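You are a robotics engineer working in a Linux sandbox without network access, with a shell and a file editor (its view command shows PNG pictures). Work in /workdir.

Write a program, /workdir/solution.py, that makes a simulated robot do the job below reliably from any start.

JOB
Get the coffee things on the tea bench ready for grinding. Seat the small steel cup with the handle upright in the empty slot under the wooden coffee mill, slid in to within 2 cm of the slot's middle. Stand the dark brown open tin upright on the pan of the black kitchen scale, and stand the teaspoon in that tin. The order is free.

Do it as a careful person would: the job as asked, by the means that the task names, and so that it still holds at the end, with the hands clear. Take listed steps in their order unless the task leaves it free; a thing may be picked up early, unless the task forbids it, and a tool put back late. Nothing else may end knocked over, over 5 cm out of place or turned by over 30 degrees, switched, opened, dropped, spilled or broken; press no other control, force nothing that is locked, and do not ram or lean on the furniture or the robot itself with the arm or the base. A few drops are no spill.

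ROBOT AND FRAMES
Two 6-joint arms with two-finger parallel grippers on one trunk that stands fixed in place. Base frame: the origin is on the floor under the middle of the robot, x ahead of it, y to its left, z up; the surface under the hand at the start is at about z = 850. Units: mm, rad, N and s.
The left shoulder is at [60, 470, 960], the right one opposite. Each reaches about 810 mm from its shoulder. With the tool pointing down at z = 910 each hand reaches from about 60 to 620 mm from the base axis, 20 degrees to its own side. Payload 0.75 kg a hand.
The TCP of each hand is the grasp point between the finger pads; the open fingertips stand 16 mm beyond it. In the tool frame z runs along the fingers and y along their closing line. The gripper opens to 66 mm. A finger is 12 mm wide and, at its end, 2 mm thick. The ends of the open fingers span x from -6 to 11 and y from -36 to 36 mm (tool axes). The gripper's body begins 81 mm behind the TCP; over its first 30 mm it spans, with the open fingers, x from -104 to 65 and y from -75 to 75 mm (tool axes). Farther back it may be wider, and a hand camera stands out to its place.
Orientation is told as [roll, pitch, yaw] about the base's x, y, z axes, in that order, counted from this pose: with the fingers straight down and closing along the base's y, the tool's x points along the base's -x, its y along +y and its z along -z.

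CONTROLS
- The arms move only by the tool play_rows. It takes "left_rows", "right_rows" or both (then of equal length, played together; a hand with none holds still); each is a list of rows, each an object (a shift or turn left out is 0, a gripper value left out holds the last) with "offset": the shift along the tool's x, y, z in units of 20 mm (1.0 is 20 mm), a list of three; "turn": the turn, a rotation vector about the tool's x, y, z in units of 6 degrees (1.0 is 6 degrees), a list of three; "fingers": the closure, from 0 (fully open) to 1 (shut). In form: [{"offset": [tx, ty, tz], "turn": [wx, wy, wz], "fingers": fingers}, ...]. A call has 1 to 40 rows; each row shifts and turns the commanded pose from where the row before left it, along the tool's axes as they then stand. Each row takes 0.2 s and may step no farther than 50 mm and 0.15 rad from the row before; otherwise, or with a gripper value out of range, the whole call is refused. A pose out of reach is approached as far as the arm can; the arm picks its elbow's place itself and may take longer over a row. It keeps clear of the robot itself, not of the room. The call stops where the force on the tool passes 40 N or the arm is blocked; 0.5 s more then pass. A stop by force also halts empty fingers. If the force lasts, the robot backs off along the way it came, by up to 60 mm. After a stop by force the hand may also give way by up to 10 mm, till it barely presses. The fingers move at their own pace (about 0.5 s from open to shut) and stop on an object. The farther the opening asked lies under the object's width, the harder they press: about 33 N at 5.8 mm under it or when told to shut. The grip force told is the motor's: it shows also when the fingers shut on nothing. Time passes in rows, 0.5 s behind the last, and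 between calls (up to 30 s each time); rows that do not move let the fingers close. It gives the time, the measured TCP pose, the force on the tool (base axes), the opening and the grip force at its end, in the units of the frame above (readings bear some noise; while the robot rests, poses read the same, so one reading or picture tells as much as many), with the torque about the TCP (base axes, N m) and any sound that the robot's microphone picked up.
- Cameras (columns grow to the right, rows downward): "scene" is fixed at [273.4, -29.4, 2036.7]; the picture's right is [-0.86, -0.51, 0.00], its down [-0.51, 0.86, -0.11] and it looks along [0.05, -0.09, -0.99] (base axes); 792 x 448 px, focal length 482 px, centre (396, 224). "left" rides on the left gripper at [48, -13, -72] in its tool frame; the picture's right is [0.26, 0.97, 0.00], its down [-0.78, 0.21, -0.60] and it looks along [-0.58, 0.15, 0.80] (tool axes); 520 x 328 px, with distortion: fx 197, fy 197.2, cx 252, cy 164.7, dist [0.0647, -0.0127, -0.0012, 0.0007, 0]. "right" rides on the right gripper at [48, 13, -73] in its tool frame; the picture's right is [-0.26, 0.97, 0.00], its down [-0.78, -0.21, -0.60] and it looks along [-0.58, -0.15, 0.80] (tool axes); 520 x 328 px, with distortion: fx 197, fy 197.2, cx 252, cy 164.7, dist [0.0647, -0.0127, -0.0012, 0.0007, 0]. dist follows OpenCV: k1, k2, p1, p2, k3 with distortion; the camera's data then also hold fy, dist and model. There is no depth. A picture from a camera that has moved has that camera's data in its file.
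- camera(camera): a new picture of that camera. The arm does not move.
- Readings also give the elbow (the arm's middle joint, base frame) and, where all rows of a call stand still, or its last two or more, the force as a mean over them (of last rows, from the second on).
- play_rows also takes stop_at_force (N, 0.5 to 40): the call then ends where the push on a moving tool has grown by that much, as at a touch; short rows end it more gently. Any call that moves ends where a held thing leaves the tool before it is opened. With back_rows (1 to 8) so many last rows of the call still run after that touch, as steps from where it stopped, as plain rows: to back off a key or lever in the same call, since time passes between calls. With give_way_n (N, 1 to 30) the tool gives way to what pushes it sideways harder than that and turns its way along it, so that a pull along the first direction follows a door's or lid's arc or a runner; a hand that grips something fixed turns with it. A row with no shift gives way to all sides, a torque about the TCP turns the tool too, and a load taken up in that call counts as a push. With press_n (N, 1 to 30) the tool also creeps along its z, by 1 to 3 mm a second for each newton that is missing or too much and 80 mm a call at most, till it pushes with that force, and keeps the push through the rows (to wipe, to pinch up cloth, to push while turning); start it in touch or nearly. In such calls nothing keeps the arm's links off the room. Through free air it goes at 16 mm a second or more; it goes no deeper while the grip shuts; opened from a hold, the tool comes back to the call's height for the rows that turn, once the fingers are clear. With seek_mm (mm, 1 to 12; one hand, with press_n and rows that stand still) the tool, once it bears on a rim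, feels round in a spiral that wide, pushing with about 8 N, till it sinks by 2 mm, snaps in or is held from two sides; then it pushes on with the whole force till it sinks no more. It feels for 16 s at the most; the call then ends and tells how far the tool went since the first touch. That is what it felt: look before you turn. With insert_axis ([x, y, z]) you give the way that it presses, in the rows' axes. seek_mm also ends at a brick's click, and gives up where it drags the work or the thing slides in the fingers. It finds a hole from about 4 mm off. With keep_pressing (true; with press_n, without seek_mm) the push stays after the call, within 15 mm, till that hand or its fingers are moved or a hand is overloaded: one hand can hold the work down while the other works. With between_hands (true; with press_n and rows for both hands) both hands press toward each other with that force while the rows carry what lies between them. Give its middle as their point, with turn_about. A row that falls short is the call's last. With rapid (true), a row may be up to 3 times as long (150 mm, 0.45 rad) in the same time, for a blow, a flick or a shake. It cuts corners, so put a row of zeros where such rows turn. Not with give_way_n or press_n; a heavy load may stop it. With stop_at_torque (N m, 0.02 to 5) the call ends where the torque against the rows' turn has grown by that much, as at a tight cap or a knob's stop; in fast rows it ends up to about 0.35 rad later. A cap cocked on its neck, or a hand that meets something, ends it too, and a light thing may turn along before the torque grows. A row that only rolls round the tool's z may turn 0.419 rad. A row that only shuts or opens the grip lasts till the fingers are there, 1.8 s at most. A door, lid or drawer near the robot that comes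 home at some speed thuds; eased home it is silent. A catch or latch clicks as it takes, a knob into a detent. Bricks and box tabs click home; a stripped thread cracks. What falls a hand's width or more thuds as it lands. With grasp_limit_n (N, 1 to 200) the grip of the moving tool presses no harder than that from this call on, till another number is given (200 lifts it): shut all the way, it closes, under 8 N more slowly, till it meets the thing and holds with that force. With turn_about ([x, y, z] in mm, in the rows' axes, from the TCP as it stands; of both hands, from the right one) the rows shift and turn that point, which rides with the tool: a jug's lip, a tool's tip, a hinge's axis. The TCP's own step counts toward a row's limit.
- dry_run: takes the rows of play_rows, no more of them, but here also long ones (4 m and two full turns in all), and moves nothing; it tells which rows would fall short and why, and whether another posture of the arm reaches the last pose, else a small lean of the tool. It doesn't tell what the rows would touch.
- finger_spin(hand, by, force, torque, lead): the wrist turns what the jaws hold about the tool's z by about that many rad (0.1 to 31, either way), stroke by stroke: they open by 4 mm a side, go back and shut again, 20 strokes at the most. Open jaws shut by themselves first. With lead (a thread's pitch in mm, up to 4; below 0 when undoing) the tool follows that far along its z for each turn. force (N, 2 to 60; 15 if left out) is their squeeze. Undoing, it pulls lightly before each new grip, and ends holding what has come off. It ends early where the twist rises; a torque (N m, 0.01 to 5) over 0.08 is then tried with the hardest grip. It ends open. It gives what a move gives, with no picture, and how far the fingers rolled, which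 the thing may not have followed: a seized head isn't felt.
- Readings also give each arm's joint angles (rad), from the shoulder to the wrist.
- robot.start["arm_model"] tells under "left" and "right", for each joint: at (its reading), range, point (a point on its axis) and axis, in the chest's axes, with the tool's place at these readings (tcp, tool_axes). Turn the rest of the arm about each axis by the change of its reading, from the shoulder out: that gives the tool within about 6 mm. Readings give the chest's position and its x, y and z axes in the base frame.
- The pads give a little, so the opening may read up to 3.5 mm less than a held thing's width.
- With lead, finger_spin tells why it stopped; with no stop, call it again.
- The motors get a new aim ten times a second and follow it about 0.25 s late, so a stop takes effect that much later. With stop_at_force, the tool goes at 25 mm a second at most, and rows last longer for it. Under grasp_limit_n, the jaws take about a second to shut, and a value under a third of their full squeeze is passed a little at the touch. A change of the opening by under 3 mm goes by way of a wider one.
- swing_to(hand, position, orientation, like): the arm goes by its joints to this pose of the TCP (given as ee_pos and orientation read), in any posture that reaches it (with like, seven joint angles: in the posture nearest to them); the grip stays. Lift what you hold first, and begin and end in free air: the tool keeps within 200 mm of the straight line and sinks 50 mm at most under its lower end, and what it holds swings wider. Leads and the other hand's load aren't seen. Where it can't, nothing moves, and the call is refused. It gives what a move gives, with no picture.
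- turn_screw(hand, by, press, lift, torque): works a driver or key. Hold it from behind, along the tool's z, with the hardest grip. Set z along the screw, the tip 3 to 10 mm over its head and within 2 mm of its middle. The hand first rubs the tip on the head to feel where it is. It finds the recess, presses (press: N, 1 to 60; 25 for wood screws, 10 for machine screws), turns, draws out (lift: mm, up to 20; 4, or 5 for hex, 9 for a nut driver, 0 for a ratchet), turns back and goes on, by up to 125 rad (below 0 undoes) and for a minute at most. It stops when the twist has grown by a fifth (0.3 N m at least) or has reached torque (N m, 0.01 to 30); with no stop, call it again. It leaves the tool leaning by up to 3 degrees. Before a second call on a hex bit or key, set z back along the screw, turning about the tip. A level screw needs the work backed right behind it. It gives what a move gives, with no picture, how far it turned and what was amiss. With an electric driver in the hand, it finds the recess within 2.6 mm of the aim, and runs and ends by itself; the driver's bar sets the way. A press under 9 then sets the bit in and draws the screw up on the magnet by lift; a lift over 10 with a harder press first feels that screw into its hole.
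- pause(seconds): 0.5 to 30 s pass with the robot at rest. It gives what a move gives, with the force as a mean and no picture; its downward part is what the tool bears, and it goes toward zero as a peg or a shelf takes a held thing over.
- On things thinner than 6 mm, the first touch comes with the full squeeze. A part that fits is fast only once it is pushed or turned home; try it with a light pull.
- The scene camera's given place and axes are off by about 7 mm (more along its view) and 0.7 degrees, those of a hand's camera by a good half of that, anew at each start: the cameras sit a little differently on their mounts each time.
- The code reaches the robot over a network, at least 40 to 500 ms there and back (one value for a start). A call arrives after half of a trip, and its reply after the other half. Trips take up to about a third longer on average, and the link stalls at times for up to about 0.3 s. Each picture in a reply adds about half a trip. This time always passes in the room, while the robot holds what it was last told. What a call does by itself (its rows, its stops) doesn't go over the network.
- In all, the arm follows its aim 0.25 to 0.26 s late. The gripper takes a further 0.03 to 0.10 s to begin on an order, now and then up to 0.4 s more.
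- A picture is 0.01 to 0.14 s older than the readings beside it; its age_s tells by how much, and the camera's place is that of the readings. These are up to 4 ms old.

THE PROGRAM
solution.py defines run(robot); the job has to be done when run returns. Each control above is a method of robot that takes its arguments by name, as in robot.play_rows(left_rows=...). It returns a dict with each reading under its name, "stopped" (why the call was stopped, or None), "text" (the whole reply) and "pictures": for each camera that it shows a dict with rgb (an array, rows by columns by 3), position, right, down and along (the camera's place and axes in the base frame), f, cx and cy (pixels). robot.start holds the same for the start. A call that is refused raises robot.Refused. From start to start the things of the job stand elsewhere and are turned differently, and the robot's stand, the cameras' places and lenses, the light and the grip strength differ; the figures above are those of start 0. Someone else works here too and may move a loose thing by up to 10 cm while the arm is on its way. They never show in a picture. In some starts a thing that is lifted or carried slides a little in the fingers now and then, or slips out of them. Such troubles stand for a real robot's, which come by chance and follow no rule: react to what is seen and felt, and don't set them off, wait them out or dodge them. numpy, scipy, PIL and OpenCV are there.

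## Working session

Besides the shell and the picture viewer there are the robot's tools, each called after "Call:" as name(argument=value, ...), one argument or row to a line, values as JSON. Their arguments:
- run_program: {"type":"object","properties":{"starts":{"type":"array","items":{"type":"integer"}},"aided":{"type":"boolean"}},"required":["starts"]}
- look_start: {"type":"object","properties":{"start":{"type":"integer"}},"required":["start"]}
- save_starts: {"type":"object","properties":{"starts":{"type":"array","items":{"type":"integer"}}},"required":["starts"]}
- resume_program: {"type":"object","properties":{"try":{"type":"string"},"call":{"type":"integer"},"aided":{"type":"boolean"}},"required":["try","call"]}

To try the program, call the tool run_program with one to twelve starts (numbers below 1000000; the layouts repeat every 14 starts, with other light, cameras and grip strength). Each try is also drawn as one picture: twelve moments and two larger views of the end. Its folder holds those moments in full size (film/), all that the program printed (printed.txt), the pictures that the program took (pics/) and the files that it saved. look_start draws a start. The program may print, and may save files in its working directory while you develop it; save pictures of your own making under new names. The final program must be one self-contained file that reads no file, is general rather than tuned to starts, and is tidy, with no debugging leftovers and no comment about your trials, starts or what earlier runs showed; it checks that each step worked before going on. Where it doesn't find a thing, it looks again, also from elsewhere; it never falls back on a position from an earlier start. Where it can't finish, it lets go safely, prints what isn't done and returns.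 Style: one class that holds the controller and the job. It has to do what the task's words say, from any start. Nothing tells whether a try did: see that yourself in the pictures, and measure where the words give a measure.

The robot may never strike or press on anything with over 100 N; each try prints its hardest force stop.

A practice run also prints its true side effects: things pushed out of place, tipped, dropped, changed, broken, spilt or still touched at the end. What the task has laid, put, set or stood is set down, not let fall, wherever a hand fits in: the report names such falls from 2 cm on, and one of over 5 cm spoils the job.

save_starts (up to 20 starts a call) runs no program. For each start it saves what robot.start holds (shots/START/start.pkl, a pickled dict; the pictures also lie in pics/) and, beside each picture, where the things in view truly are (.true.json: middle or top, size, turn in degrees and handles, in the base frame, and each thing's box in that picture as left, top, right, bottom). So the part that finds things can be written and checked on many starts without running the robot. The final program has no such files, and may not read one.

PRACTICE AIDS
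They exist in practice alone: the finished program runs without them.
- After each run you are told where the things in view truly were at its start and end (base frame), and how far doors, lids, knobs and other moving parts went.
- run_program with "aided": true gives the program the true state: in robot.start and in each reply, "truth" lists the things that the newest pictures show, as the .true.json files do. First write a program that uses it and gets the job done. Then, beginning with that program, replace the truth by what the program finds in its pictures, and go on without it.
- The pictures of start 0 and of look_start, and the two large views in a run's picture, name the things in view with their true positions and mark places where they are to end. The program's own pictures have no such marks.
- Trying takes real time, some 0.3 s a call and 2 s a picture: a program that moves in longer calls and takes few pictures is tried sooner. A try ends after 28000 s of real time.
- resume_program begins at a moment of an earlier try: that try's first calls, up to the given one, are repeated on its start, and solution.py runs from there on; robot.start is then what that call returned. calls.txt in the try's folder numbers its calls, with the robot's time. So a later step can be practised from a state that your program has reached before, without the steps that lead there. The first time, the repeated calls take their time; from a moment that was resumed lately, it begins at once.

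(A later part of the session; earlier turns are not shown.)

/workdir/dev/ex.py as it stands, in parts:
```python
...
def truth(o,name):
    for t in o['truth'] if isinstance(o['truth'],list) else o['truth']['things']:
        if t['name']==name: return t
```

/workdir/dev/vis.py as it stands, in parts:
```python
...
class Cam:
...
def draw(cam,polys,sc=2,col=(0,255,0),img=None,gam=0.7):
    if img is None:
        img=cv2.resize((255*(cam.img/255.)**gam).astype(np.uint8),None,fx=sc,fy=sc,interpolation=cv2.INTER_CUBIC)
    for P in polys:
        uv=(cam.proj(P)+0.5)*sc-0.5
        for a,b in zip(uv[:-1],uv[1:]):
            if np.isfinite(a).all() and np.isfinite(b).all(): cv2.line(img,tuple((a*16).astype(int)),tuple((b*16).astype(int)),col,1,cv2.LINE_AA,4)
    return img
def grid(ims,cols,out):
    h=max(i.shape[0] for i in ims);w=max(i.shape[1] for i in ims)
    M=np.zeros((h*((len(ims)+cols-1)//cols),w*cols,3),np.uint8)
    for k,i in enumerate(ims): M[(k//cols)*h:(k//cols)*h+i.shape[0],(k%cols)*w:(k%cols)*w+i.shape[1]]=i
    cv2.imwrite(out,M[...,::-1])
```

Call:
run_program(
  starts=[0,2,4,7,9,12],
  aided=true,
)

```text
start 0: the program ran to its end; ended at 42 s after 44 calls; force stops 0; side effects: none; picture: runs/004_start0/film.png
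truly, at the start (base frame, mm): grounds cup middle [406.0, -58.0, 878.0], turned -90.0 degrees; ground coffee tin middle [369.0, -245.0, 892.0], turned 56.0 degrees; kitchen scale pan top [633.0, -320.0, 868.0], turned -90.0 degrees; teaspoon middle [388.0, -334.0, 852.0], turned -16.0 degrees; coffee mill crank middle [410.0, 8.0, 1036.0], turned to -0.0 degrees (shut 0.0, open 360.0); kitchen scale tare button middle [529.0, -375.0, 869.0], slid to -0.0 (shut 0.0, open 2.0); guest cup middle [575.0, 470.0, 882.0], turned -90.0 degrees; tea cup middle [560.0, 310.0, 889.0], turned -90.0 degrees; guest cup middle [575.0, 610.0, 882.0], turned -90.0 degrees; kitchen scale middle [615.0, -320.0, 859.0], turned -90.0 degrees
truly, at the end (base frame, mm): grounds cup middle [352.0, -63.0, 878.0], turned -95.0 degrees; coffee mill cup bay top [405.0, 70.0, 862.0], turned -90.0 degrees; ground coffee tin middle [369.0, -245.0, 892.0], turned 56.0 degrees; kitchen scale pan top [633.0, -320.0, 868.0], turned -90.0 degrees; teaspoon middle [388.0, -334.0, 852.0], turned -16.0 degrees; coffee mill middle [410.0, 70.0, 927.0], turned -90.0 degrees; coffee mill crank middle [410.0, 8.0, 1036.0], turned to -0.0 degrees (shut 0.0, open 360.0); bamboo whisk middle [560.0, 55.0, 903.0], turned -90.0 degrees; matcha bowl middle [580.0, 170.0, 885.0], turned -90.0 degrees; table cloth middle [595.0, -103.0, 851.0], its own corners [[511.0, -19.0, 851.0], [515.0, -184.0, 852.0], [671.0, -185.0, 851.0], [667.0, -19.0, 853.0]], 100% lying open; tea cup middle [560.0, 310.0, 889.0], turned -90.0 degrees; matcha tin middle [665.0, 40.0, 872.0], turned -90.0 degrees; guest cup middle [575.0, 470.0, 882.0], turned -90.0 degrees; guest cup middle [575.0, 610.0, 882.0], turned -90.0 degrees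; sugar bowl middle [730.0, 130.0, 880.0], turned -90.0 degrees; tea cup middle [660.0, 310.0, 889.0], turned -90.0 degrees
truly, parts that move: coffee mill crank turns from 0 (shut) to 360 (open) degrees: -0 at the start, -0 to -0 on the way, -0 at the end; kitchen scale tare button slides from 0 (shut) to 2 (open) mm: -0 at the start, -0 to -0 on the way, -0 at the end; green tea button slides from 0 (shut) to 3 (open) mm: -0 at the start, -0 to -0 on the way, -0 at the end; kettle switch turns from 0 (shut) to 14 (open) degrees: 0 at the start, 0 to 0 on the way, 0 at the end; kettle lid turns from 0 (shut) to 82 (open) degrees: -0 at the start, -0 to -0 on the way, -0 at the end; tea chest top drawer slides from 0 (shut) to 416 (open) mm: 0 at the start, 0 to 0 on the way, 0 at the end
1, 0.0, 1.85, 0.01, 1.805, -0.009] stop None []
f1.00 t 8.6 err [ 1.3 -1.5 -1.9] [0.5 0.5 0.2] F [4.2, -3.0, 1.9] w 0.0 25.9 q [-0.267, -0.503, 0.0, 1.85, 0.005, 1.805, -0.007] stop None []
f0.00 t 10.3 err [ 1.2 -1.4 -1.9] [0.8 0.4 0.1] F [5.6, 0.3, 1.5] w 65.8 0.1 q [-0.272, -0.503, 0.0, 1.85, 0.012, 1.805, -0.01] stop None []
tin1 t 13.2 err [-1.  -3.7  0.4] [-0.   0.2 -0.6] F [-5.6, -4.7, -1.1] w 65.8 0.0 q [0.623, -0.314, 0.0, 2.004, 0.0, 1.108, 0.005] stop None []
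tin2 t 15.0 err [-0.8 -0.   3.6] [ 0.1 -0.1 -0.1] F [0.9, 1.4, 6.8] w 45.8 0.1 q [0.511, -0.229, 0.0, 2.126, 0.066, 0.812, -0.152] stop None []
tin3 t 16.3 err [ 1.4 -1.   3.9] [ 0.1 -0.4 -0.2] F [0.9, -0.3, 7.5] w 45.8 0.0 q [0.513, -0.157, 0.0, 2.135, 0.068, 0.724, -0.155] stop None []
pan1 t 18.8 err [-3.3  1.8 -1.3] [0.4 0.3 0.4] F [-15.4, -3.4, -7.5] w 65.8 0.1 q [0.258, 0.161, 0.0, 1.497, 0.01, 1.052, -0.005] stop None []
pan2 t 21.0 err [-0.7  0.7 -4.3] [ 0.3  0.6 -0. ] F [-22.5, -3.4, -5.7] w 65.8 0.0 q [0.19, 0.565, 0.0, 1.084, 0.038, 1.066, -0.075] stop None []
pan3 t 23.1 err [  5.1  -0.6 -11.1] [-0.2  1.9 -0.4] F [15.2, 2.7, 4.3] w 65.8 0.0 q [0.25, 0.04, 0.0, 1.681, 0.009, 0.581, -0.003] stop None []
sp1 t 25.7 err [ 5.9  1.5 -3.6] [-0.2  0.4 -0.2] F [8.6, 2.3, 1.1] w 65.8 0.1 q [0.414, -0.051, 0.0, 1.676, 0.0, 1.524, 0.023] stop None []
cup1 t 28.6 err [ 0.7 -4.1  0.4] [-0.5  0.3 -0.1] F [-6.0, -14.0, -5.7] w 65.8 0.1 q [1.108, 0.211, 0.0, 1.417, -0.199, 1.351, 0.874] stop None []
cup2 t 30.6 err [ 2.1 -0.4  3.6] [ 0.2  0.1 -0.4] F [1.9, 4.3, 6.1] w 65.8 0.1 q [1.23, 0.3, 0.0, 1.581, -0.639, 1.124, 1.482] stop None []
cup3 t 32.5 err [2.5 0.6 3.8] [ 0.2  0.2 -0.5] F [2.0, 3.4, 4.2] w 45.8 0.0 q [1.321, 0.421, 0.0, 1.737, -1.133, 1.066, 1.969] stop None []
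mill0 t 34.3 err [  1.8   1.  -11.5] [-1.6 -0.2 -0.1] F [2.1, 14.6, -5.3] w 65.8 0.0 q [1.529, 0.377, 0.0, 1.775, -1.054, 1.237, 2.023] stop None []
mill1 t 36.2 err [-0.6 -1.3 -1.4] [-0.4 -0.6  0.1] F [-3.3, -23.2, -5.1] w 65.8 0.1 q [1.422, 0.634, 0.0, 0.923, -0.529, 1.513, 1.431] stop None []
mill2 t 38.1 err [ 4.2 -0.5  3.1] [-0.1  0.3 -0.4] F [-0.4, 5.8, 4.7] w 65.8 0.0 q [1.532, 0.798, 0.0, 1.091, -0.984, 1.365, 1.813] stop None []
mill3 t 39.6 err [ 0.5 -2.5 -2. ] [-0.6 -0.  -0.2] F [-3.8, -21.9, 2.1] w 65.8 0.0 q [1.447, 0.822, 0.0, 1.082, -1.009, 1.293, 1.773] stop None []
mill4 t 41.2 err [ 1.4 -0.3 -2.2] [-0.5 -0.  -0.1] F [-3.3, -22.9, 0.1] w 20.3 0.0 q [1.447, 0.827, 0.0, 1.072, -1.009, 1.292, 1.77] stop None []

start 2: the program ran to its end; ended at 36 s after 44 calls; force stops 0; side effects: none; picture: runs/004_start2/film.png
truly, at the start (base frame, mm): grounds cup middle [440.0, -207.0, 878.0], turned -90.0 degrees; ground coffee tin middle [435.0, -358.0, 892.0], turned 15.0 degrees; kitchen scale pan top [633.0, -320.0, 868.0], turned -90.0 degrees; teaspoon middle [336.0, -384.0, 852.0], turned 81.0 degrees; kitchen scale tare button middle [529.0, -375.0, 869.0], slid to -0.0 (shut 0.0, open 2.0); guest cup middle [575.0, 470.0, 882.0], turned -90.0 degrees; tea cup middle [560.0, 310.0, 889.0], turned -90.0 degrees; guest cup middle [575.0, 610.0, 882.0], turned -90.0 degrees; kitchen scale middle [615.0, -320.0, 859.0], turned -90.0 degrees; serving tray middle [635.0, 540.0, 859.0], turned -90.0 degrees; wooden saucer middle [685.0, 470.0, 863.0], turned -90.0 degrees; tea cup middle [660.0, 310.0, 889.0], turned -90.0 degrees; wooden saucer middle [685.0, 610.0, 863.0], turned -90.0 degrees; matcha bowl middle [580.0,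 170.0, 885.0], turned -90.0 degrees
truly, at the end (base frame, mm): grounds cup middle [440.0, -207.0, 878.0], turned -90.0 degrees; coffee mill cup bay top [405.0, 70.0, 862.0], turned -90.0 degrees; ground coffee tin middle [435.0, -358.0, 892.0], turned 15.0 degrees; kitchen scale pan top [633.0, -320.0, 868.0], turned -90.0 degrees; teaspoon middle [336.0, -384.0, 852.0], turned 81.0 degrees; coffee mill middle [410.0, 70.0, 927.0], turned -90.0 degrees; coffee mill crank middle [410.0, 8.0, 1036.0], turned to -0.0 degrees (shut 0.0, open 360.0); bamboo whisk middle [560.0, 55.0, 903.0], turned -90.0 degrees; guest cup middle [575.0, 470.0, 882.0], turned -90.0 degrees; tea chest top drawer middle [470.0, -20.0, 694.0], slid to 0.0 (shut 0.0, open 416.0); matcha bowl middle [580.0, 170.0, 885.0], turned -90.0 degrees; tea cup middle [560.0, 310.0, 889.0], turned -90.0 degrees; guest cup middle [575.0, 610.0, 882.0], turned -90.0 degrees; serving tray middle [635.0, 540.0, 859.0], turned -90.0 degrees; table cloth middle [595.0, -103.0, 851.0], its own corners [[511.0, -19.0, 851.0], [515.0, -184.0, 852.0], [671.0, -185.0, 851.0], [667.0, -19.0, 853.0]], 100% lying open; wooden saucer middle [685.0, 470.0, 863.0], turned -90.0 degrees
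truly, parts that move: kitchen scale tare button slides from 0 (shut) to 2 (open) mm: -0 at the start, -0 to -0 on the way, -0 at the end; coffee mill crank turns from 0 (shut) to 360 (open) degrees: -0 at the start, -0 to -0 on the way, -0 at the end; kettle switch turns from 0 (shut) to 14 (open) degrees: 0 at the start, 0 to 0 on the way, 0 at the end; kettle lid turns from 0 (shut) to 82 (open) degrees: -0 at the start, -0 to -0 on the way, -0 at the end; tea chest top drawer slides from 0 (shut) to 416 (open) mm: 0 at the start, 0 to 0 on the way, 0 at the end
7, 0.005, 1.803, -0.003] stop None []
f1.00 t 6.8 err [ 1.6 -1.  -0.1] [ 0.2 -0.1 -0. ] F [6.1, -4.3, 3.5] w 0.0 19.4 q [-0.264, -0.508, 0.0, 1.848, 0.003, 1.803, -0.002] stop None []
f0.00 t 9.0 err [ 1.6 -0.9 -0.1] [ 0.3 -0.1 -0. ] F [1.3, 1.4, 2.1] w 66.0 0.0 q [-0.265, -0.508, 0.0, 1.848, 0.005, 1.803, -0.002] stop None []
tin1 t 11.5 err [-0.9 -1.2  5.2] [-0.  -0.7 -0.6] F [-0.1, -1.0, 5.0] w 66.0 0.2 q [0.291, -0.29, 0.0, 1.969, -0.009, 1.103, 0.014] stop None []
tin2 t 12.9 err [0.4 0.9 6.8] [-0.1 -0.8  0.2] F [1.5, 1.2, 7.3] w 46.0 0.1 q [0.178, -0.204, 0.0, 2.094, 0.063, 0.808, -0.152] stop None []
tin3 t 13.9 err [ 1.3 -0.8  7. ] [-0.1 -0.8 -0. ] F [2.7, 1.9, 6.8] w 46.0 0.0 q [0.178, -0.134, 0.0, 2.101, 0.065, 0.728, -0.152] stop None []
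pan1 t 15.7 err [-2.8 -3.1  0.6] [ 0.  -0.1 -0.1] F [-16.4, -6.1, -7.4] w 66.0 0.0 q [0.251, 0.155, 0.0, 1.501, 0.002, 1.047, -0.005] stop None []
pan2 t 17.5 err [-1.7  0.1  1.1] [-0.2  0.1  0. ] F [-23.5, -4.0, -6.7] w 66.0 0.0 q [0.194, 0.555, 0.0, 1.086, 0.026, 1.068, -0.072] stop None []
pan3 t 19.3 err [  3.8  -0.1 -10.2] [-0.7  1.5 -0.4] F [17.1, 3.0, 4.5] w 66.0 0.0 q [0.257, 0.035, 0.0, 1.686, -0.016, 0.576, 0.014] stop None []
sp1 t 21.9 err [ 5.2 -0.1 -1.8] [-0.2 -0.3 -0.2] F [14.3, 3.8, 4.2] w 66.0 0.0 q [0.321, -0.279, 0.0, 1.906, -0.005, 1.511, 0.023] stop None []
cup1 t 24.1 err [-2.  -4.5 -1.6] [-0.6  0.1 -0.3] F [-7.7, -8.8, -6.1] w 66.0 0.0 q [0.806, -0.136, 0.0, 1.854, -0.152, 1.211, 0.585] stop None []
cup2 t 25.7 err [ 2.1 -1.3  5.1] [-0.  -0.4 -0.3] F [1.9, 1.9, 5.9] w 66.0 0.2 q [0.97, -0.066, 0.0, 2.068, -0.67, 0.883, 1.342] stop None []
cup3 t 27.3 err [3.1 0.1 5.1] [ 0.4 -0.6 -0. ] F [3.8, 1.3, 6.8] w 46.0 0.1 q [1.086, 0.08, 0.0, 2.271, -1.395, 0.833, 2.136] stop None []
mill0 t 29.1 err [ 3.   0.5 -4.8] [-1.3 -0.6  0. ] F [2.7, 13.7, -5.1] w 66.0 0.2 q [1.503, -0.042, 0.0, 2.361, -1.134, 1.141, 2.178] stop None []
mill1 t 31.7 err [-1.4 -1.2 -5.4] [-1.  -1.   0.2] F [-3.6, -24.0, -5.5] w 66.0 0.1 q [1.426, 0.642, 0.0, 0.927, -0.538, 1.513, 1.433] stop None []
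mill2 t 33.4 err [ 2.4  0.  -0.7] [-0.5 -0.1 -0.3] F [0.7, 6.1, 6.3] w 66.0 0.1 q [1.536, 0.806, 0.0, 1.091, -0.991, 1.367, 1.817] stop None []
mill3 t 34.6 err [-0.4 -3.  -3.9] [-1.1 -0.5 -0.4] F [-3.1, -23.7, 2.0] w 66.0 0.0 q [1.45, 0.827, 0.0, 1.084, -1.018, 1.3, 1.778] stop None []
mill4 t 35.8 err [ 0.5 -2.4 -3.5] [-0.9 -0.5 -0.2] F [-2.9, -24.2, 0.8] w 20.0 0.0 q [1.45, 0.827, 0.0, 1.08, -1.018, 1.297, 1.777] stop None []

start 4: the program ran to its end; ended at 50 s after 44 calls; force stops 0; side effects: none; picture: runs/004_start4/film.png
truly, at the start (base frame, mm): grounds cup middle [312.0, -192.0, 878.0], turned -90.0 degrees; ground coffee tin middle [436.0, -221.0, 892.0], turned 63.0 degrees; kitchen scale pan top [633.0, -320.0, 868.0], turned -90.0 degrees; teaspoon middle [384.0, -366.0, 852.0], turned -93.0 degrees; guest cup middle [575.0, 470.0, 882.0], turned -90.0 degrees; kitchen scale tare button middle [529.0, -375.0, 869.0], slid to -0.0 (shut 0.0, open 2.0); tea cup middle [560.0, 310.0, 889.0], turned -90.0 degrees; guest cup middle [575.0, 610.0, 882.0], turned -90.0 degrees; serving tray middle [635.0, 540.0, 859.0], turned -90.0 degrees; wooden saucer middle [685.0, 470.0, 863.0], turned -90.0 degrees; tea cup middle [660.0, 310.0, 889.0], turned -90.0 degrees; kitchen scale middle [615.0, -320.0, 859.0], turned -90.0 degrees; wooden saucer middle [685.0, 610.0, 863.0], turned -90.0 degrees; matcha bowl middle [580.0, 170.0, 885.0], turned -90.0 degrees
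truly, at the end (base frame, mm): grounds cup middle [331.0, -143.0, 878.0], turned -90.0 degrees; coffee mill cup bay top [405.0, 70.0, 862.0], turned -90.0 degrees; ground coffee tin middle [436.0, -221.0, 892.0], turned 63.0 degrees; kitchen scale pan top [633.0, -320.0, 868.0], turned -90.0 degrees; teaspoon middle [384.0, -366.0, 852.0], turned -93.0 degrees; coffee mill middle [410.0, 70.0, 927.0], turned -90.0 degrees; coffee mill crank middle [410.0, 8.0, 1036.0], turned to -0.0 degrees (shut 0.0, open 360.0); bamboo whisk middle [560.0, 55.0, 903.0], turned -90.0 degrees; guest cup middle [575.0, 470.0, 882.0], turned -90.0 degrees; tea chest top drawer middle [470.0, -20.0, 694.0], slid to 0.0 (shut 0.0, open 416.0); matcha bowl middle [580.0, 170.0, 885.0], turned -90.0 degrees; tea cup middle [560.0, 310.0, 889.0], turned -90.0 degrees; guest cup middle [575.0, 610.0, 882.0], turned -90.0 degrees; table cloth middle [595.0, -104.0, 851.0], its own corners [[511.0, -19.0, 851.0], [515.0, -184.0, 852.0], [671.0, -185.0, 851.0], [667.0, -19.0, 853.0]], 100% lying open; serving tray middle [635.0, 540.0, 859.0], turned -90.0 degrees; matcha tin middle [665.0, 40.0, 872.0], turned -90.0 degrees
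truly, parts that move: kitchen scale tare button slides from 0 (shut) to 2 (open) mm: -0 at the start, -0 to -0 on the way, -0 at the end; coffee mill crank turns from 0 (shut) to 360 (open) degrees: -0 at the start, -0 to -0 on the way, -0 at the end; kettle switch turns from 0 (shut) to 14 (open) degrees: 0 at the start, 0 to 0 on the way, 0 at the end; tea chest top drawer slides from 0 (shut) to 416 (open) mm: 0 at the start, 0 to 0 on the way, 0 at the end; kettle lid turns from 0 (shut) to 82 (open) degrees: -0 at the start, -0 to -0 on the way, -0 at the end
0.506, 0.0, 1.847, 0.002, 1.806, 0.01] stop None []
f1.00 t 9.7 err [ 1.5  1.7 -0.1] [0.2 0.2 0.1] F [8.7, -2.1, 4.5] w 0.0 25.6 q [-0.248, -0.506, 0.0, 1.848, 0.002, 1.806, 0.01] stop None []
f0.00 t 11.9 err [ 1.2  1.5 -0.3] [0.2 0.2 0.1] F [6.0, -2.5, 2.5] w 66.1 0.1 q [-0.25, -0.508, 0.0, 1.848, 0.002, 1.806, 0.01] stop None []
tin1 t 15.6 err [-4.3 -2.7 -2.5] [-0.7  0.2 -0.7] F [-10.3, -7.9, -4.9] w 66.1 0.0 q [0.592, -0.091, 0.0, 1.789, -0.016, 1.105, 0.023] stop None []
tin2 t 17.7 err [-2.1 -0.4  5.7] [-0.3 -0.7  0.2] F [-0.6, 1.7, 6.2] w 46.1 0.1 q [0.496, -0.021, 0.0, 1.895, 0.04, 0.826, -0.117] stop None []
tin3 t 19.3 err [-1.8 -1.9  5.7] [-0.3 -0.7  0.1] F [-0.2, 0.0, 6.6] w 46.1 0.0 q [0.496, 0.044, 0.0, 1.899, 0.042, 0.757, -0.117] stop None []
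pan1 t 22.0 err [-3.   0.9  1.4] [-0.2 -0.1  0.4] F [-15.3, -3.9, -6.3] w 66.1 0.0 q [0.26, 0.159, 0.0, 1.494, -0.003, 1.052, -0.002] stop None []
pan2 t 24.5 err [-2.6  1.8  1.7] [-0.5  0.1  0.1] F [-22.2, -3.5, -5.5] w 66.1 0.1 q [0.199, 0.553, 0.0, 1.089, 0.019, 1.068, -0.066] stop None []
pan3 t 27.0 err [  4.1  -0.1 -13.2] [-0.6  1.8  0.2] F [16.1, 3.0, 3.3] w 66.1 0.0 q [0.253, 0.04, 0.0, 1.688, 0.003, 0.576, -0.009] stop None []
sp1 t 29.9 err [ 4.  -0.9 -4.8] [-0.7  0.2  0. ] F [15.1, 3.6, 3.2] w 66.1 0.0 q [0.33, -0.108, 0.0, 1.745, -0.01, 1.511, 0.017] stop None []
cup1 t 33.0 err [ 0.8 -4.1  0.3] [-0.3 -0.5 -0.2] F [0.2, 0.2, 4.9] w 66.1 0.1 q [1.21, -0.323, 0.0, 2.03, -0.23, 1.29, 0.998] stop None []
cup2 t 35.2 err [ 0.2 -0.5  2.5] [ 0.2 -0.2 -0. ] F [0.2, 0.1, 6.6] w 66.1 0.1 q [1.4, -0.176, 0.0, 2.196, -0.686, 1.11, 1.712] stop None []
cup3 t 37.3 err [1.8 1.4 2.4] [ 0.2  0.1 -0.5] F [1.8, 1.3, 5.3] w 46.1 0.1 q [1.534, 0.04, 0.0, 2.33, -1.131, 1.126, 2.262] stop None []
mill0 t 39.5 err [-1.1 -1.8 -9.3] [-2.1 -0.2  0.4] F [-0.2, 1.4, -11.4] w 66.1 0.1 q [1.518, 0.005, 0.0, 2.32, -1.119, 1.148, 2.169] stop None []
mill1 t 42.8 err [-1.1 -2.7 -4.8] [-1.  -0.8  0.1] F [-2.7, -22.1, -5.0] w 66.1 0.1 q [1.424, 0.634, 0.0, 0.937, -0.534, 1.51, 1.433] stop None []
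mill2 t 45.1 err [ 1.9 -1.5 -2.8] [-0.6  0.3 -0.2] F [-0.7, 1.7, 5.0] w 66.1 0.1 q [1.536, 0.803, 0.0, 1.101, -0.986, 1.363, 1.82] stop None []
mill3 t 47.0 err [-2.  -3.5 -5.7] [-1.1 -0.  -0.1] F [-2.9, -21.5, 2.6] w 66.1 0.0 q [1.452, 0.824, 0.0, 1.091, -1.011, 1.295, 1.778] stop None []
mill4 t 49.0 err [-1.  -1.5 -5.6] [-0.8 -0.1 -0.2] F [-2.1, -22.6, 1.0] w 20.0 0.0 q [1.45, 0.829, 0.0, 1.08, -1.011, 1.293, 1.778] stop None []

start 7: the program ran to its end; ended at 37 s after 44 calls; force stops 0; side effects: none; picture: runs/004_start7/film.png
truly, at the start (base frame, mm): grounds cup middle [418.0, -63.0, 878.0], turned -90.0 degrees; ground coffee tin middle [477.0, -268.0, 892.0], turned -103.0 degrees; kitchen scale pan top [683.0, -320.0, 868.0], turned -90.0 degrees; teaspoon middle [376.0, -236.0, 852.0], turned 81.0 degrees; coffee mill crank middle [460.0, 8.0, 1036.0], turned to -0.0 degrees (shut 0.0, open 360.0); guest cup middle [625.0, 470.0, 882.0], turned -90.0 degrees; tea cup middle [610.0, 310.0, 889.0], turned -90.0 degrees; guest cup middle [625.0, 610.0, 882.0], turned -90.0 degrees; kitchen scale tare button middle [579.0, -375.0, 869.0], slid to -0.0 (shut 0.0, open 2.0); serving tray middle [685.0, 540.0, 859.0], turned -90.0 degrees; tea cup middle [710.0, 310.0, 889.0], turned -90.0 degrees; wooden saucer middle [735.0, 470.0, 863.0], turned -90.0 degrees; coffee mill middle [460.0, 70.0, 927.0], turned -90.0 degrees; kitchen scale middle [665.0, -320.0, 859.0], turned -90.0 degrees; wooden saucer middle [735.0, 610.0, 863.0], turned -90.0 degrees; matcha bowl middle [630.0, 170.0, 885.0], turned -90.0 degrees
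truly, at the end (base frame, mm): grounds cup middle [417.0, -146.0, 878.0], turned -88.0 degrees; coffee mill cup bay top [455.0, 70.0, 862.0], turned -90.0 degrees; ground coffee tin middle [477.0, -268.0, 892.0], turned -103.0 degrees; kitchen scale pan top [683.0, -320.0, 868.0], turned -90.0 degrees; teaspoon middle [376.0, -236.0, 852.0], turned 81.0 degrees; coffee mill middle [460.0, 70.0, 927.0], turned -90.0 degrees; coffee mill crank middle [460.0, 8.0, 1036.0], turned to -0.0 degrees (shut 0.0, open 360.0); bamboo whisk middle [610.0, 55.0, 903.0], turned -90.0 degrees; matcha bowl middle [630.0, 170.0, 885.0], turned -90.0 degrees; guest cup middle [625.0, 470.0, 882.0], turned -90.0 degrees; tea cup middle [610.0, 310.0, 889.0], turned -90.0 degrees; guest cup middle [625.0, 610.0, 882.0], turned -90.0 degrees; table cloth middle [645.0, -103.0, 851.0], its own corners [[561.0, -19.0, 851.0], [565.0, -184.0, 852.0], [721.0, -185.0, 851.0], [717.0, -19.0, 853.0]], 100% lying open; matcha tin middle [715.0, 40.0, 872.0], turned -90.0 degrees; serving tray middle [685.0, 540.0, 859.0], turned -90.0 degrees; tea cup middle [710.0, 310.0, 889.0], turned -90.0 degrees
truly, parts that move: coffee mill crank turns from 0 (shut) to 360 (open) degrees: -0 at the start, -0 to -0 on the way, -0 at the end; kitchen scale tare button slides from 0 (shut) to 2 (open) mm: -0 at the start, -0 to -0 on the way, -0 at the end; green tea button slides from 0 (shut) to 3 (open) mm: -0 at the start, -0 to -0 on the way, -0 at the end; roasted tea button slides from 0 (shut) to 3 (open) mm: -0 at the start, -0 to -0 on the way, -0 at the end; kettle switch turns from 0 (shut) to 14 (open) degrees: 0 at the start, 0 to 0 on the way, 0 at the end; kettle lid turns from 0 (shut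) to 82 (open) degrees: -0 at the start, -0 to -0 on the way, -0 at the end; tea chest top drawer slides from 0 (shut) to 416 (open) mm: 0 at the start, 0 to 0 on the way, 0 at the end
.283, -0.494, 0.0, 1.843, 0.012, 1.803, -0.021] stop None []
f1.00 t 7.7 err [ 3.2 -3.9 -1.7] [0.8 0.4 0.1] F [8.0, -0.6, 3.8] w 0.0 18.2 q [-0.283, -0.494, 0.0, 1.845, 0.012, 1.803, -0.021] stop None []
f0.00 t 10.0 err [ 3.1 -4.  -1.7] [0.6 0.4 0.2] F [-1.1, -1.6, -1.1] w 65.8 0.1 q [-0.281, -0.494, 0.0, 1.845, 0.009, 1.803, -0.021] stop None []
tin1 t 13.1 err [-2.2 -3.5 -0.6] [ 0.1  0.4 -0.5] F [-12.3, -6.5, -4.4] w 65.8 0.0 q [0.443, -0.049, 0.0, 1.737, 0.005, 1.11, -0.002] stop None []
tin2 t 14.6 err [1.5 1.7 6.7] [ 0.5 -0.4 -0.1] F [1.2, 0.5, 6.4] w 45.8 0.1 q [0.36, 0.03, 0.0, 1.833, 0.058, 0.836, -0.119] stop None []
tin3 t 15.6 err [1.1 0.  6.5] [ 0.5 -0.4 -0.1] F [1.5, 1.6, 7.2] w 45.8 0.1 q [0.358, 0.091, 0.0, 1.836, 0.061, 0.771, -0.124] stop None []
pan1 t 17.5 err [-5.   2.7 -1.7] [0.3 0.3 0.3] F [-18.5, -4.4, -6.6] w 65.8 0.0 q [0.241, 0.328, 0.0, 1.26, 0.007, 1.122, -0.002] stop None []
pan2 t 19.4 err [-1.   0.1 -0.2] [ 0.1  0.5 -0.1] F [-31.2, -5.2, -8.3] w 65.8 0.0 q [0.176, 0.827, 0.0, 0.602, 0.03, 1.286, -0.061] stop None []
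pan3 t 21.2 err [  6.   -0.1 -16.6] [-0.2  2.  -0.2] F [19.9, 4.0, 4.1] w 65.8 0.0 q [0.232, 0.208, 0.0, 1.478, 0.003, 0.62, 0.0] stop None []
sp1 t 24.1 err [ 3.8  0.1 -1.7] [-0.3  0.  -0. ] F [-7.6, -6.7, -8.4] w 65.8 0.0 q [0.665, 0.073, 0.0, 1.52, -0.003, 1.552, 0.026] stop None []
cup1 t 26.2 err [-0.3 -2.2  1.8] [-0.4  0.2  0.1] F [-7.7, -14.9, -5.6] w 65.8 0.1 q [1.08, 0.216, 0.0, 1.403, -0.194, 1.353, 0.841] stop None []
cup2 t 27.8 err [0.5 0.7 7.3] [ 0.5 -0.1 -0.2] F [1.4, 2.7, 5.7] w 65.8 0.0 q [1.204, 0.293, 0.0, 1.58, -0.639, 1.11, 1.456] stop None []
cup3 t 29.3 err [1.1 1.9 7.9] [ 0.9  0.3 -0.4] F [1.9, 2.4, 4.6] w 45.8 0.0 q [1.293, 0.407, 0.0, 1.742, -1.14, 1.044, 1.958] stop None []
mill0 t 30.5 err [  3.4   1.1 -10.8] [-1.4 -0.  -0.2] F [4.0, 17.1, -5.8] w 65.8 0.0 q [1.403, 0.377, 0.0, 1.77, -1.096, 1.143, 1.965] stop None []
mill1 t 32.4 err [ 0.5 -2.4  2.1] [-0.2 -0.8  0.2] F [-5.0, -25.6, -6.4] w 65.8 0.1 q [1.328, 0.674, 0.0, 0.841, -0.522, 1.497, 1.328] stop None []
mill2 t 34.1 err [1.5 2.3 4. ] [ 0.5  0.2 -0.3] F [0.7, -0.9, 4.0] w 65.8 0.0 q [1.445, 0.817, 0.0, 1.051, -0.998, 1.3, 1.756] stop None []
mill3 t 35.4 err [-0.9 -2.8  0.4] [-0.4 -0.1 -0.3] F [-5.2, -23.3, 2.2] w 65.8 0.0 q [1.36, 0.846, 0.0, 1.025, -1.016, 1.237, 1.705] stop None []
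mill4 t 36.8 err [ 0.  -1.4  0.4] [-0.3 -0.2 -0.2] F [-4.3, -23.9, 2.2] w 20.3 0.2 q [1.36, 0.853, 0.0, 1.014, -1.016, 1.237, 1.7] stop None []

start 9: the program ran to its end; ended at 39 s after 44 calls; force stops 0; side effects: none; picture: runs/004_start9/film.png
truly, at the start (base frame, mm): grounds cup middle [321.0, -44.0, 878.0], turned -90.0 degrees; ground coffee tin middle [493.0, -300.0, 892.0], turned 75.0 degrees; kitchen scale pan top [683.0, -320.0, 868.0], turned -90.0 degrees; teaspoon middle [335.0, -369.0, 852.0], turned -9.0 degrees; guest cup middle [625.0, 470.0, 882.0], turned -90.0 degrees; kitchen scale tare button middle [579.0, -375.0, 869.0], slid to -0.0 (shut 0.0, open 2.0); tea cup middle [610.0, 310.0, 889.0], turned -90.0 degrees; guest cup middle [625.0, 610.0, 882.0], turned -90.0 degrees; serving tray middle [685.0, 540.0, 859.0], turned -90.0 degrees; tea cup middle [710.0, 310.0, 889.0], turned -90.0 degrees; wooden saucer middle [735.0, 470.0, 863.0], turned -90.0 degrees; kitchen scale middle [665.0, -320.0, 859.0], turned -90.0 degrees; wooden saucer middle [735.0, 610.0, 863.0], turned -90.0 degrees; matcha bowl middle [630.0, 170.0, 885.0], turned -90.0 degrees; coffee mill crank middle [460.0, 8.0, 1036.0], turned to -0.0 degrees (shut 0.0, open 360.0)
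truly, at the end (base frame, mm): grounds cup middle [355.0, -108.0, 878.0], turned -85.0 degrees; coffee mill cup bay top [455.0, 70.0, 862.0], turned -90.0 degrees; ground coffee tin middle [493.0, -300.0, 892.0], turned 75.0 degrees; kitchen scale pan top [683.0, -320.0, 868.0], turned -90.0 degrees; teaspoon middle [335.0, -369.0, 852.0], turned -9.0 degrees; coffee mill middle [460.0, 70.0, 927.0], turned -90.0 degrees; coffee mill crank middle [460.0, 8.0, 1036.0], turned to -0.0 degrees (shut 0.0, open 360.0); bamboo whisk middle [610.0, 55.0, 903.0], turned -90.0 degrees; matcha bowl middle [630.0, 170.0, 885.0], turned -90.0 degrees; guest cup middle [625.0, 470.0, 882.0], turned -90.0 degrees; table cloth middle [645.0, -103.0, 851.0], its own corners [[561.0, -19.0, 851.0], [565.0, -184.0, 852.0], [721.0, -185.0, 851.0], [717.0, -19.0, 853.0]], 100% lying open; tea cup middle [610.0, 310.0, 889.0], turned -90.0 degrees; guest cup middle [625.0, 610.0, 882.0], turned -90.0 degrees; matcha tin middle [715.0, 40.0, 872.0], turned -90.0 degrees; serving tray middle [685.0, 540.0, 859.0], turned -90.0 degrees; tea cup middle [710.0, 310.0, 889.0], turned -90.0 degrees
truly, parts that move: kitchen scale tare button slides from 0 (shut) to 2 (open) mm: -0 at the start, -0 to -0 on the way, -0 at the end; coffee mill crank turns from 0 (shut) to 360 (open) degrees: -0 at the start, -0 to -0 on the way, -0 at the end; kettle switch turns from 0 (shut) to 14 (open) degrees: 0 at the start, 0 to 0 on the way, 0 at the end; tea chest top drawer slides from 0 (shut) to 416 (open) mm: 0 at the start, 0 to 0 on the way, 0 at the end; kettle lid turns from 0 (shut) to 82 (open) degrees: -0 at the start, -0 to -0 on the way, -0 at the end
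.852, 0.002, 1.801, 0.005] stop None []
f1.00 t 7.0 err [ 1.1  1.  -1. ] [0.1 0.  0.2] F [7.2, -2.7, 7.9] w 0.0 26.0 q [-0.253, -0.51, 0.0, 1.854, 0.002, 1.801, 0.005] stop None []
f0.00 t 9.1 err [ 1.   1.  -1.1] [0.1 0.  0.2] F [-2.0, 0.3, -3.2] w 66.0 0.0 q [-0.253, -0.51, 0.0, 1.854, 0.002, 1.801, 0.005] stop None []
tin1 t 12.0 err [-3.8 -0.4 -0.5] [-0.3  0.5 -0.4] F [-12.8, -5.7, -7.0] w 66.0 0.0 q [0.379, -0.04, 0.0, 1.726, -0.005, 1.119, 0.01] stop None []
tin2 t 13.6 err [0.5 1.5 5.2] [ 0.1 -0.2 -0.1] F [2.1, 1.4, 6.5] w 46.0 0.0 q [0.284, 0.037, 0.0, 1.827, 0.051, 0.841, -0.115] stop None []
tin3 t 14.7 err [-0.3  0.8  5.1] [-0.2 -0.2 -0.1] F [2.0, -0.5, 5.8] w 46.0 0.1 q [0.288, 0.098, 0.0, 1.829, 0.047, 0.778, -0.112] stop None []
pan1 t 16.9 err [-2.9  1.7 -0.4] [-0.   0.1  0.6] F [-19.7, -4.5, -9.2] w 66.0 0.0 q [0.239, 0.333, 0.0, 1.248, 0.003, 1.127, -0.007] stop None []
pan2 t 18.8 err [ 0.4 -0.2  1.3] [-0.2  0.4 -0.1] F [-31.8, -4.8, -7.5] w 66.0 0.1 q [0.178, 0.836, 0.0, 0.581, 0.024, 1.297, -0.061] stop None []
pan3 t 20.8 err [  5.7   1.3 -14. ] [-0.3  1.8 -0. ] F [19.5, 3.7, 5.0] w 66.0 0.1 q [0.236, 0.206, 0.0, 1.473, 0.003, 0.625, -0.003] stop None []
sp1 t 23.7 err [ 7.   1.4 -2.2] [-0.3  0.1 -0.1] F [12.2, 3.2, 4.4] w 66.0 0.2 q [0.377, -0.253, 0.0, 1.883, -0.005, 1.515, 0.024] stop None []
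cup1 t 26.8 err [ 0.2 -4.5 -3.6] [-0.7 -0.3  0.2] F [-2.5, -16.1, -6.6] w 66.0 0.0 q [1.318, 0.152, 0.0, 1.513, -0.239, 1.361, 1.087] stop None []
cup2 t 28.6 err [ 0.   0.2 -0.3] [-0.1 -0.  -0.1] F [1.0, 2.6, 5.5] w 66.0 0.1 q [1.438, 0.286, 0.0, 1.616, -0.648, 1.229, 1.658] stop None []
cup3 t 30.1 err [0.5 0.2 0. ] [ 0.1  0.1 -0.2] F [0.6, 3.7, 4.0] w 46.0 0.2 q [1.529, 0.426, 0.0, 1.74, -1.059, 1.213, 2.061] stop None []
mill0 t 31.4 err [ -2.4  -3.5 -16. ] [-2.3 -0.1 -0.4] F [-1.7, -4.8, -5.9] w 66.0 0.1 q [1.422, 0.428, 0.0, 1.703, -1.08, 1.176, 1.946] stop None []
mill1 t 33.3 err [-0.2  3.1 -5. ] [-0.9 -0.7  0.2] F [-7.1, -27.3, -7.7] w 66.0 0.1 q [1.332, 0.712, 0.0, 0.798, -0.524, 1.513, 1.323] stop None []
mill2 t 35.0 err [ 2.2 -1.1  0.9] [ 0.   0.2 -0.2] F [1.1, 6.1, 4.2] w 66.0 0.1 q [1.443, 0.812, 0.0, 1.073, -1.002, 1.293, 1.763] stop None []
mill3 t 36.4 err [-2.  -4.8 -5.3] [-1.   0.  -0.3] F [-6.2, -23.3, 1.1] w 66.0 0.0 q [1.361, 0.853, 0.0, 1.033, -1.016, 1.239, 1.707] stop None []
mill4 t 38.3 err [-0.7 -2.6 -5.2] [-0.9 -0.3  0.1] F [-1.3, -4.6, 1.7] w 20.0 0.0 q [1.36, 0.859, 0.0, 1.026, -1.023, 1.234, 1.705] stop None []

start 12: the program ran to its end; ended at 36 s after 44 calls; force stops 0; side effects: none; picture: runs/004_start12/film.png
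truly, at the start (base frame, mm): grounds cup middle [448.0, -125.0, 878.0], turned -90.0 degrees; ground coffee tin middle [467.0, -269.0, 892.0], turned 177.0 degrees; kitchen scale pan top [683.0, -370.0, 868.0], turned -90.0 degrees; teaspoon middle [355.0, -283.0, 852.0], turned 130.0 degrees; coffee mill crank middle [460.0, -42.0, 1036.0], turned to -0.0 degrees (shut 0.0, open 360.0); guest cup middle [625.0, 420.0, 882.0], turned -90.0 degrees; guest cup middle [625.0, 560.0, 882.0], turned -90.0 degrees; kitchen scale tare button middle [579.0, -425.0, 869.0], slid to -0.0 (shut 0.0, open 2.0)
truly, at the end (base frame, mm): grounds cup middle [448.0, -125.0, 878.0], turned -90.0 degrees; coffee mill cup bay top [455.0, 20.0, 862.0], turned -90.0 degrees; ground coffee tin middle [467.0, -269.0, 892.0], turned 177.0 degrees; kitchen scale pan top [683.0, -370.0, 868.0], turned -90.0 degrees; teaspoon middle [355.0, -283.0, 852.0], turned 130.0 degrees; coffee mill middle [460.0, 20.0, 927.0], turned -90.0 degrees; coffee mill crank middle [460.0, -42.0, 1036.0], turned to -0.0 degrees (shut 0.0, open 360.0); bamboo whisk middle [610.0, 5.0, 903.0], turned -90.0 degrees; matcha bowl middle [630.0, 120.0, 885.0], turned -90.0 degrees; table cloth middle [645.0, -153.0, 851.0], its own corners [[561.0, -69.0, 851.0], [565.0, -234.0, 852.0], [721.0, -235.0, 851.0], [717.0, -69.0, 853.0]], 100% lying open; tea cup middle [610.0, 260.0, 889.0], turned -90.0 degrees; matcha tin middle [715.0, -10.0, 872.0], turned -90.0 degrees; guest cup middle [625.0, 420.0, 882.0], turned -90.0 degrees; sugar bowl middle [780.0, 80.0, 880.0], turned -90.0 degrees; tea cup middle [710.0, 260.0, 889.0], turned -90.0 degrees; guest cup middle [625.0, 560.0, 882.0], turned -90.0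 degrees
truly, parts that move: coffee mill crank turns from 0 (shut) to 360 (open) degrees: -0 at the start, -0 to -0 on the way, -0 at the end; kitchen scale tare button slides from 0 (shut) to 2 (open) mm: -0 at the start, -0 to -0 on the way, -0 at the end; green tea button slides from 0 (shut) to 3 (open) mm: -0 at the start, -0 to -0 on the way, -0 at the end; roasted tea button slides from 0 (shut) to 3 (open) mm: -0 at the start, -0 to -0 on the way, -0 at the end; kettle switch turns from 0 (shut) to 14 (open) degrees: 0 at the start, 0 to 0 on the way, 0 at the end; kettle lid turns from 0 (shut) to 82 (open) degrees: -0 at the start, -0 to -0 on the way, -0 at the end; tea chest top drawer slides from 0 (shut) to 416 (open) mm: 0 at the start, 0 to 0 on the way, 0 at the end
.497, 0.0, 1.852, 0.014, 1.799, -0.01] stop None []
f1.00 t 7.3 err [ 3.1 -1.6 -3. ] [ 0.7  0.4 -0.1] F [5.2, -0.8, 2.5] w 0.0 25.7 q [-0.272, -0.499, 0.0, 1.852, 0.01, 1.798, -0.007] stop None []
f0.00 t 8.8 err [ 3.  -1.9 -3. ] [ 0.7  0.4 -0.2] F [7.1, -0.6, 4.7] w 66.0 0.0 q [-0.274, -0.499, 0.0, 1.852, 0.01, 1.799, -0.007] stop None []
tin1 t 11.6 err [-2.3 -2.1 -0.7] [-0.2  0.6 -0.2] F [-11.4, -6.5, -4.7] w 66.0 0.1 q [0.456, -0.075, 0.0, 1.766, 0.002, 1.114, 0.0] stop None []
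tin2 t 13.0 err [0.7 1.4 6. ] [ 0.3 -0.1  0.1] F [1.3, 2.1, 7.1] w 46.0 0.0 q [0.363, 0.002, 0.0, 1.868, 0.061, 0.838, -0.129] stop None []
tin3 t 14.1 err [ 1.1 -0.5  5.2] [ 0.3  0.  -0. ] F [0.4, -0.3, 5.9] w 46.0 0.0 q [0.363, 0.068, 0.0, 1.869, 0.065, 0.771, -0.131] stop None []
pan1 t 16.2 err [-0.8  0.1 -0.9] [0.2 0.5 0.5] F [-17.4, -2.9, -6.9] w 66.0 0.1 q [0.157, 0.305, 0.0, 1.29, 0.01, 1.117, -0.014] stop None []
pan2 t 18.0 err [-1.6  1.9 -2.7] [0.1 0.4 0.1] F [-28.3, -1.9, -6.0] w 66.0 0.2 q [0.101, 0.75, 0.0, 0.754, 0.03, 1.21, -0.063] stop None []
pan3 t 19.9 err [  5.7  -0.3 -15.4] [-0.3  2.1 -0. ] F [17.9, 2.0, 4.3] w 66.0 0.2 q [0.155, 0.175, 0.0, 1.518, 0.007, 0.613, -0.009] stop None []
sp1 t 22.7 err [ 6.2 -0.4 -5.9] [-0.5  0.3  0.1] F [11.7, 6.6, 2.5] w 66.0 0.0 q [0.59, -0.066, 0.0, 1.702, -0.005, 1.515, 0.024] stop None []
cup1 t 24.5 err [-2.2 -3.5 -0.6] [-0.4  0.6  0.1] F [-7.4, -11.3, -3.7] w 66.0 0.1 q [0.935, 0.091, 0.0, 1.581, -0.164, 1.281, 0.702] stop None []
cup2 t 26.4 err [1.2 1.1 5.3] [ 0.2 -0.1 -0.3] F [0.7, 1.9, 6.8] w 66.0 0.1 q [1.075, 0.164, 0.0, 1.773, -0.649, 0.991, 1.386] stop None []
cup3 t 27.8 err [1.7 1.5 3.8] [ 0.5  0.2 -0.3] F [1.5, 1.3, 4.5] w 46.0 0.0 q [1.171, 0.286, 0.0, 1.958, -1.246, 0.916, 2.012] stop None []
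mill0 t 29.2 err [ 2.2  2.6 -8.3] [-1.3  0.1  0.2] F [3.5, 15.1, -4.6] w 66.0 0.2 q [1.377, 0.208, 0.0, 2.026, -1.148, 1.082, 2.042] stop None []
mill1 t 31.0 err [-0.6 -1.4 -3.1] [-0.1 -0.7  0.2] F [-5.6, -18.5, -4.2] w 66.0 0.1 q [1.306, 0.463, 0.0, 1.218, -0.529, 1.34, 1.391] stop None []
mill2 t 32.6 err [ 0.8 -0.1  4.2] [ 0.2  0.1 -0.1] F [0.4, 4.1, 4.9] w 66.0 0.0 q [1.435, 0.632, 0.0, 1.398, -1.049, 1.208, 1.892] stop None []
mill3 t 33.8 err [-0.8 -3.5 -2.1] [-0.6 -0.1 -0.4] F [-5.0, -17.5, 2.7] w 66.0 0.0 q [1.339, 0.675, 0.0, 1.36, -1.075, 1.141, 1.843] stop None []
mill4 t 35.1 err [ 0.1 -2.6 -2.5] [-0.6 -0.2 -0.2] F [-4.2, -15.5, 3.1] w 20.2 0.0 q [1.339, 0.677, 0.0, 1.358, -1.079, 1.14, 1.841] stop None []
```

```bash
cd /workdir/dev; python3 - <<'E'
import pickle,numpy as np
from ex import truth
for s in (0,2,4,7,9,12):
    L=pickle.load(open(f'../runs/004_start{s}/log.pkl','rb'))
    prev={}
    for o in L:
        if 'right_ee_pos' in o: last=o
        for n in ('grounds cup','ground coffee tin','teaspoon'):
            t=truth(o,n)
            if t and n in prev and t['centre']!=prev[n]: print(s,o.get('tag'),last['time'],n,prev[n],'->',t['centre'],'tcp',last['right_ee_pos'])
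            if t: prev[n]=t['centre']
E
python3 - <<'E'
from vis import *;import pickle
L=pickle.load(open('../runs/004_start7/log.pkl','rb'))
D={o['tag']:Cam(o['pictures']['right']) for o in L[1:] if 'right' in o['pictures']}
grid([draw(D[t],[],1) for t in 'f0.50 tin1 tin2 tin3 pan1 pan3 cup1 cup2 cup3 mill1 mill2 mill4'.split()],3,'/tmp/a.png')
E
```

```text
0 cup3 32.5 grounds cup [406.0, -58.0, 878.0] -> [352.0, -63.0, 878.0] tcp [328.5, -57.4, 928.8]
4 cup3 37.3 grounds cup [312.0, -192.0, 878.0] -> [331.0, -143.0, 878.0] tcp [233.8, -190.6, 927.4]
7 cup3 29.3 grounds cup [418.0, -63.0, 878.0] -> [417.0, -126.0, 878.0] tcp [339.1, -61.1, 932.9]
7 cup3 29.3 grounds cup [417.0, -126.0, 878.0] -> [417.0, -146.0, 878.0] tcp [339.1, -61.1, 932.9]
9 cup3 30.1 grounds cup [321.0, -44.0, 878.0] -> [351.0, -102.0, 878.0] tcp [241.5, -43.8, 925.0]
9 cup3 30.1 grounds cup [351.0, -102.0, 878.0] -> [355.0, -108.0, 878.0] tcp [241.5, -43.8, 925.0]
```

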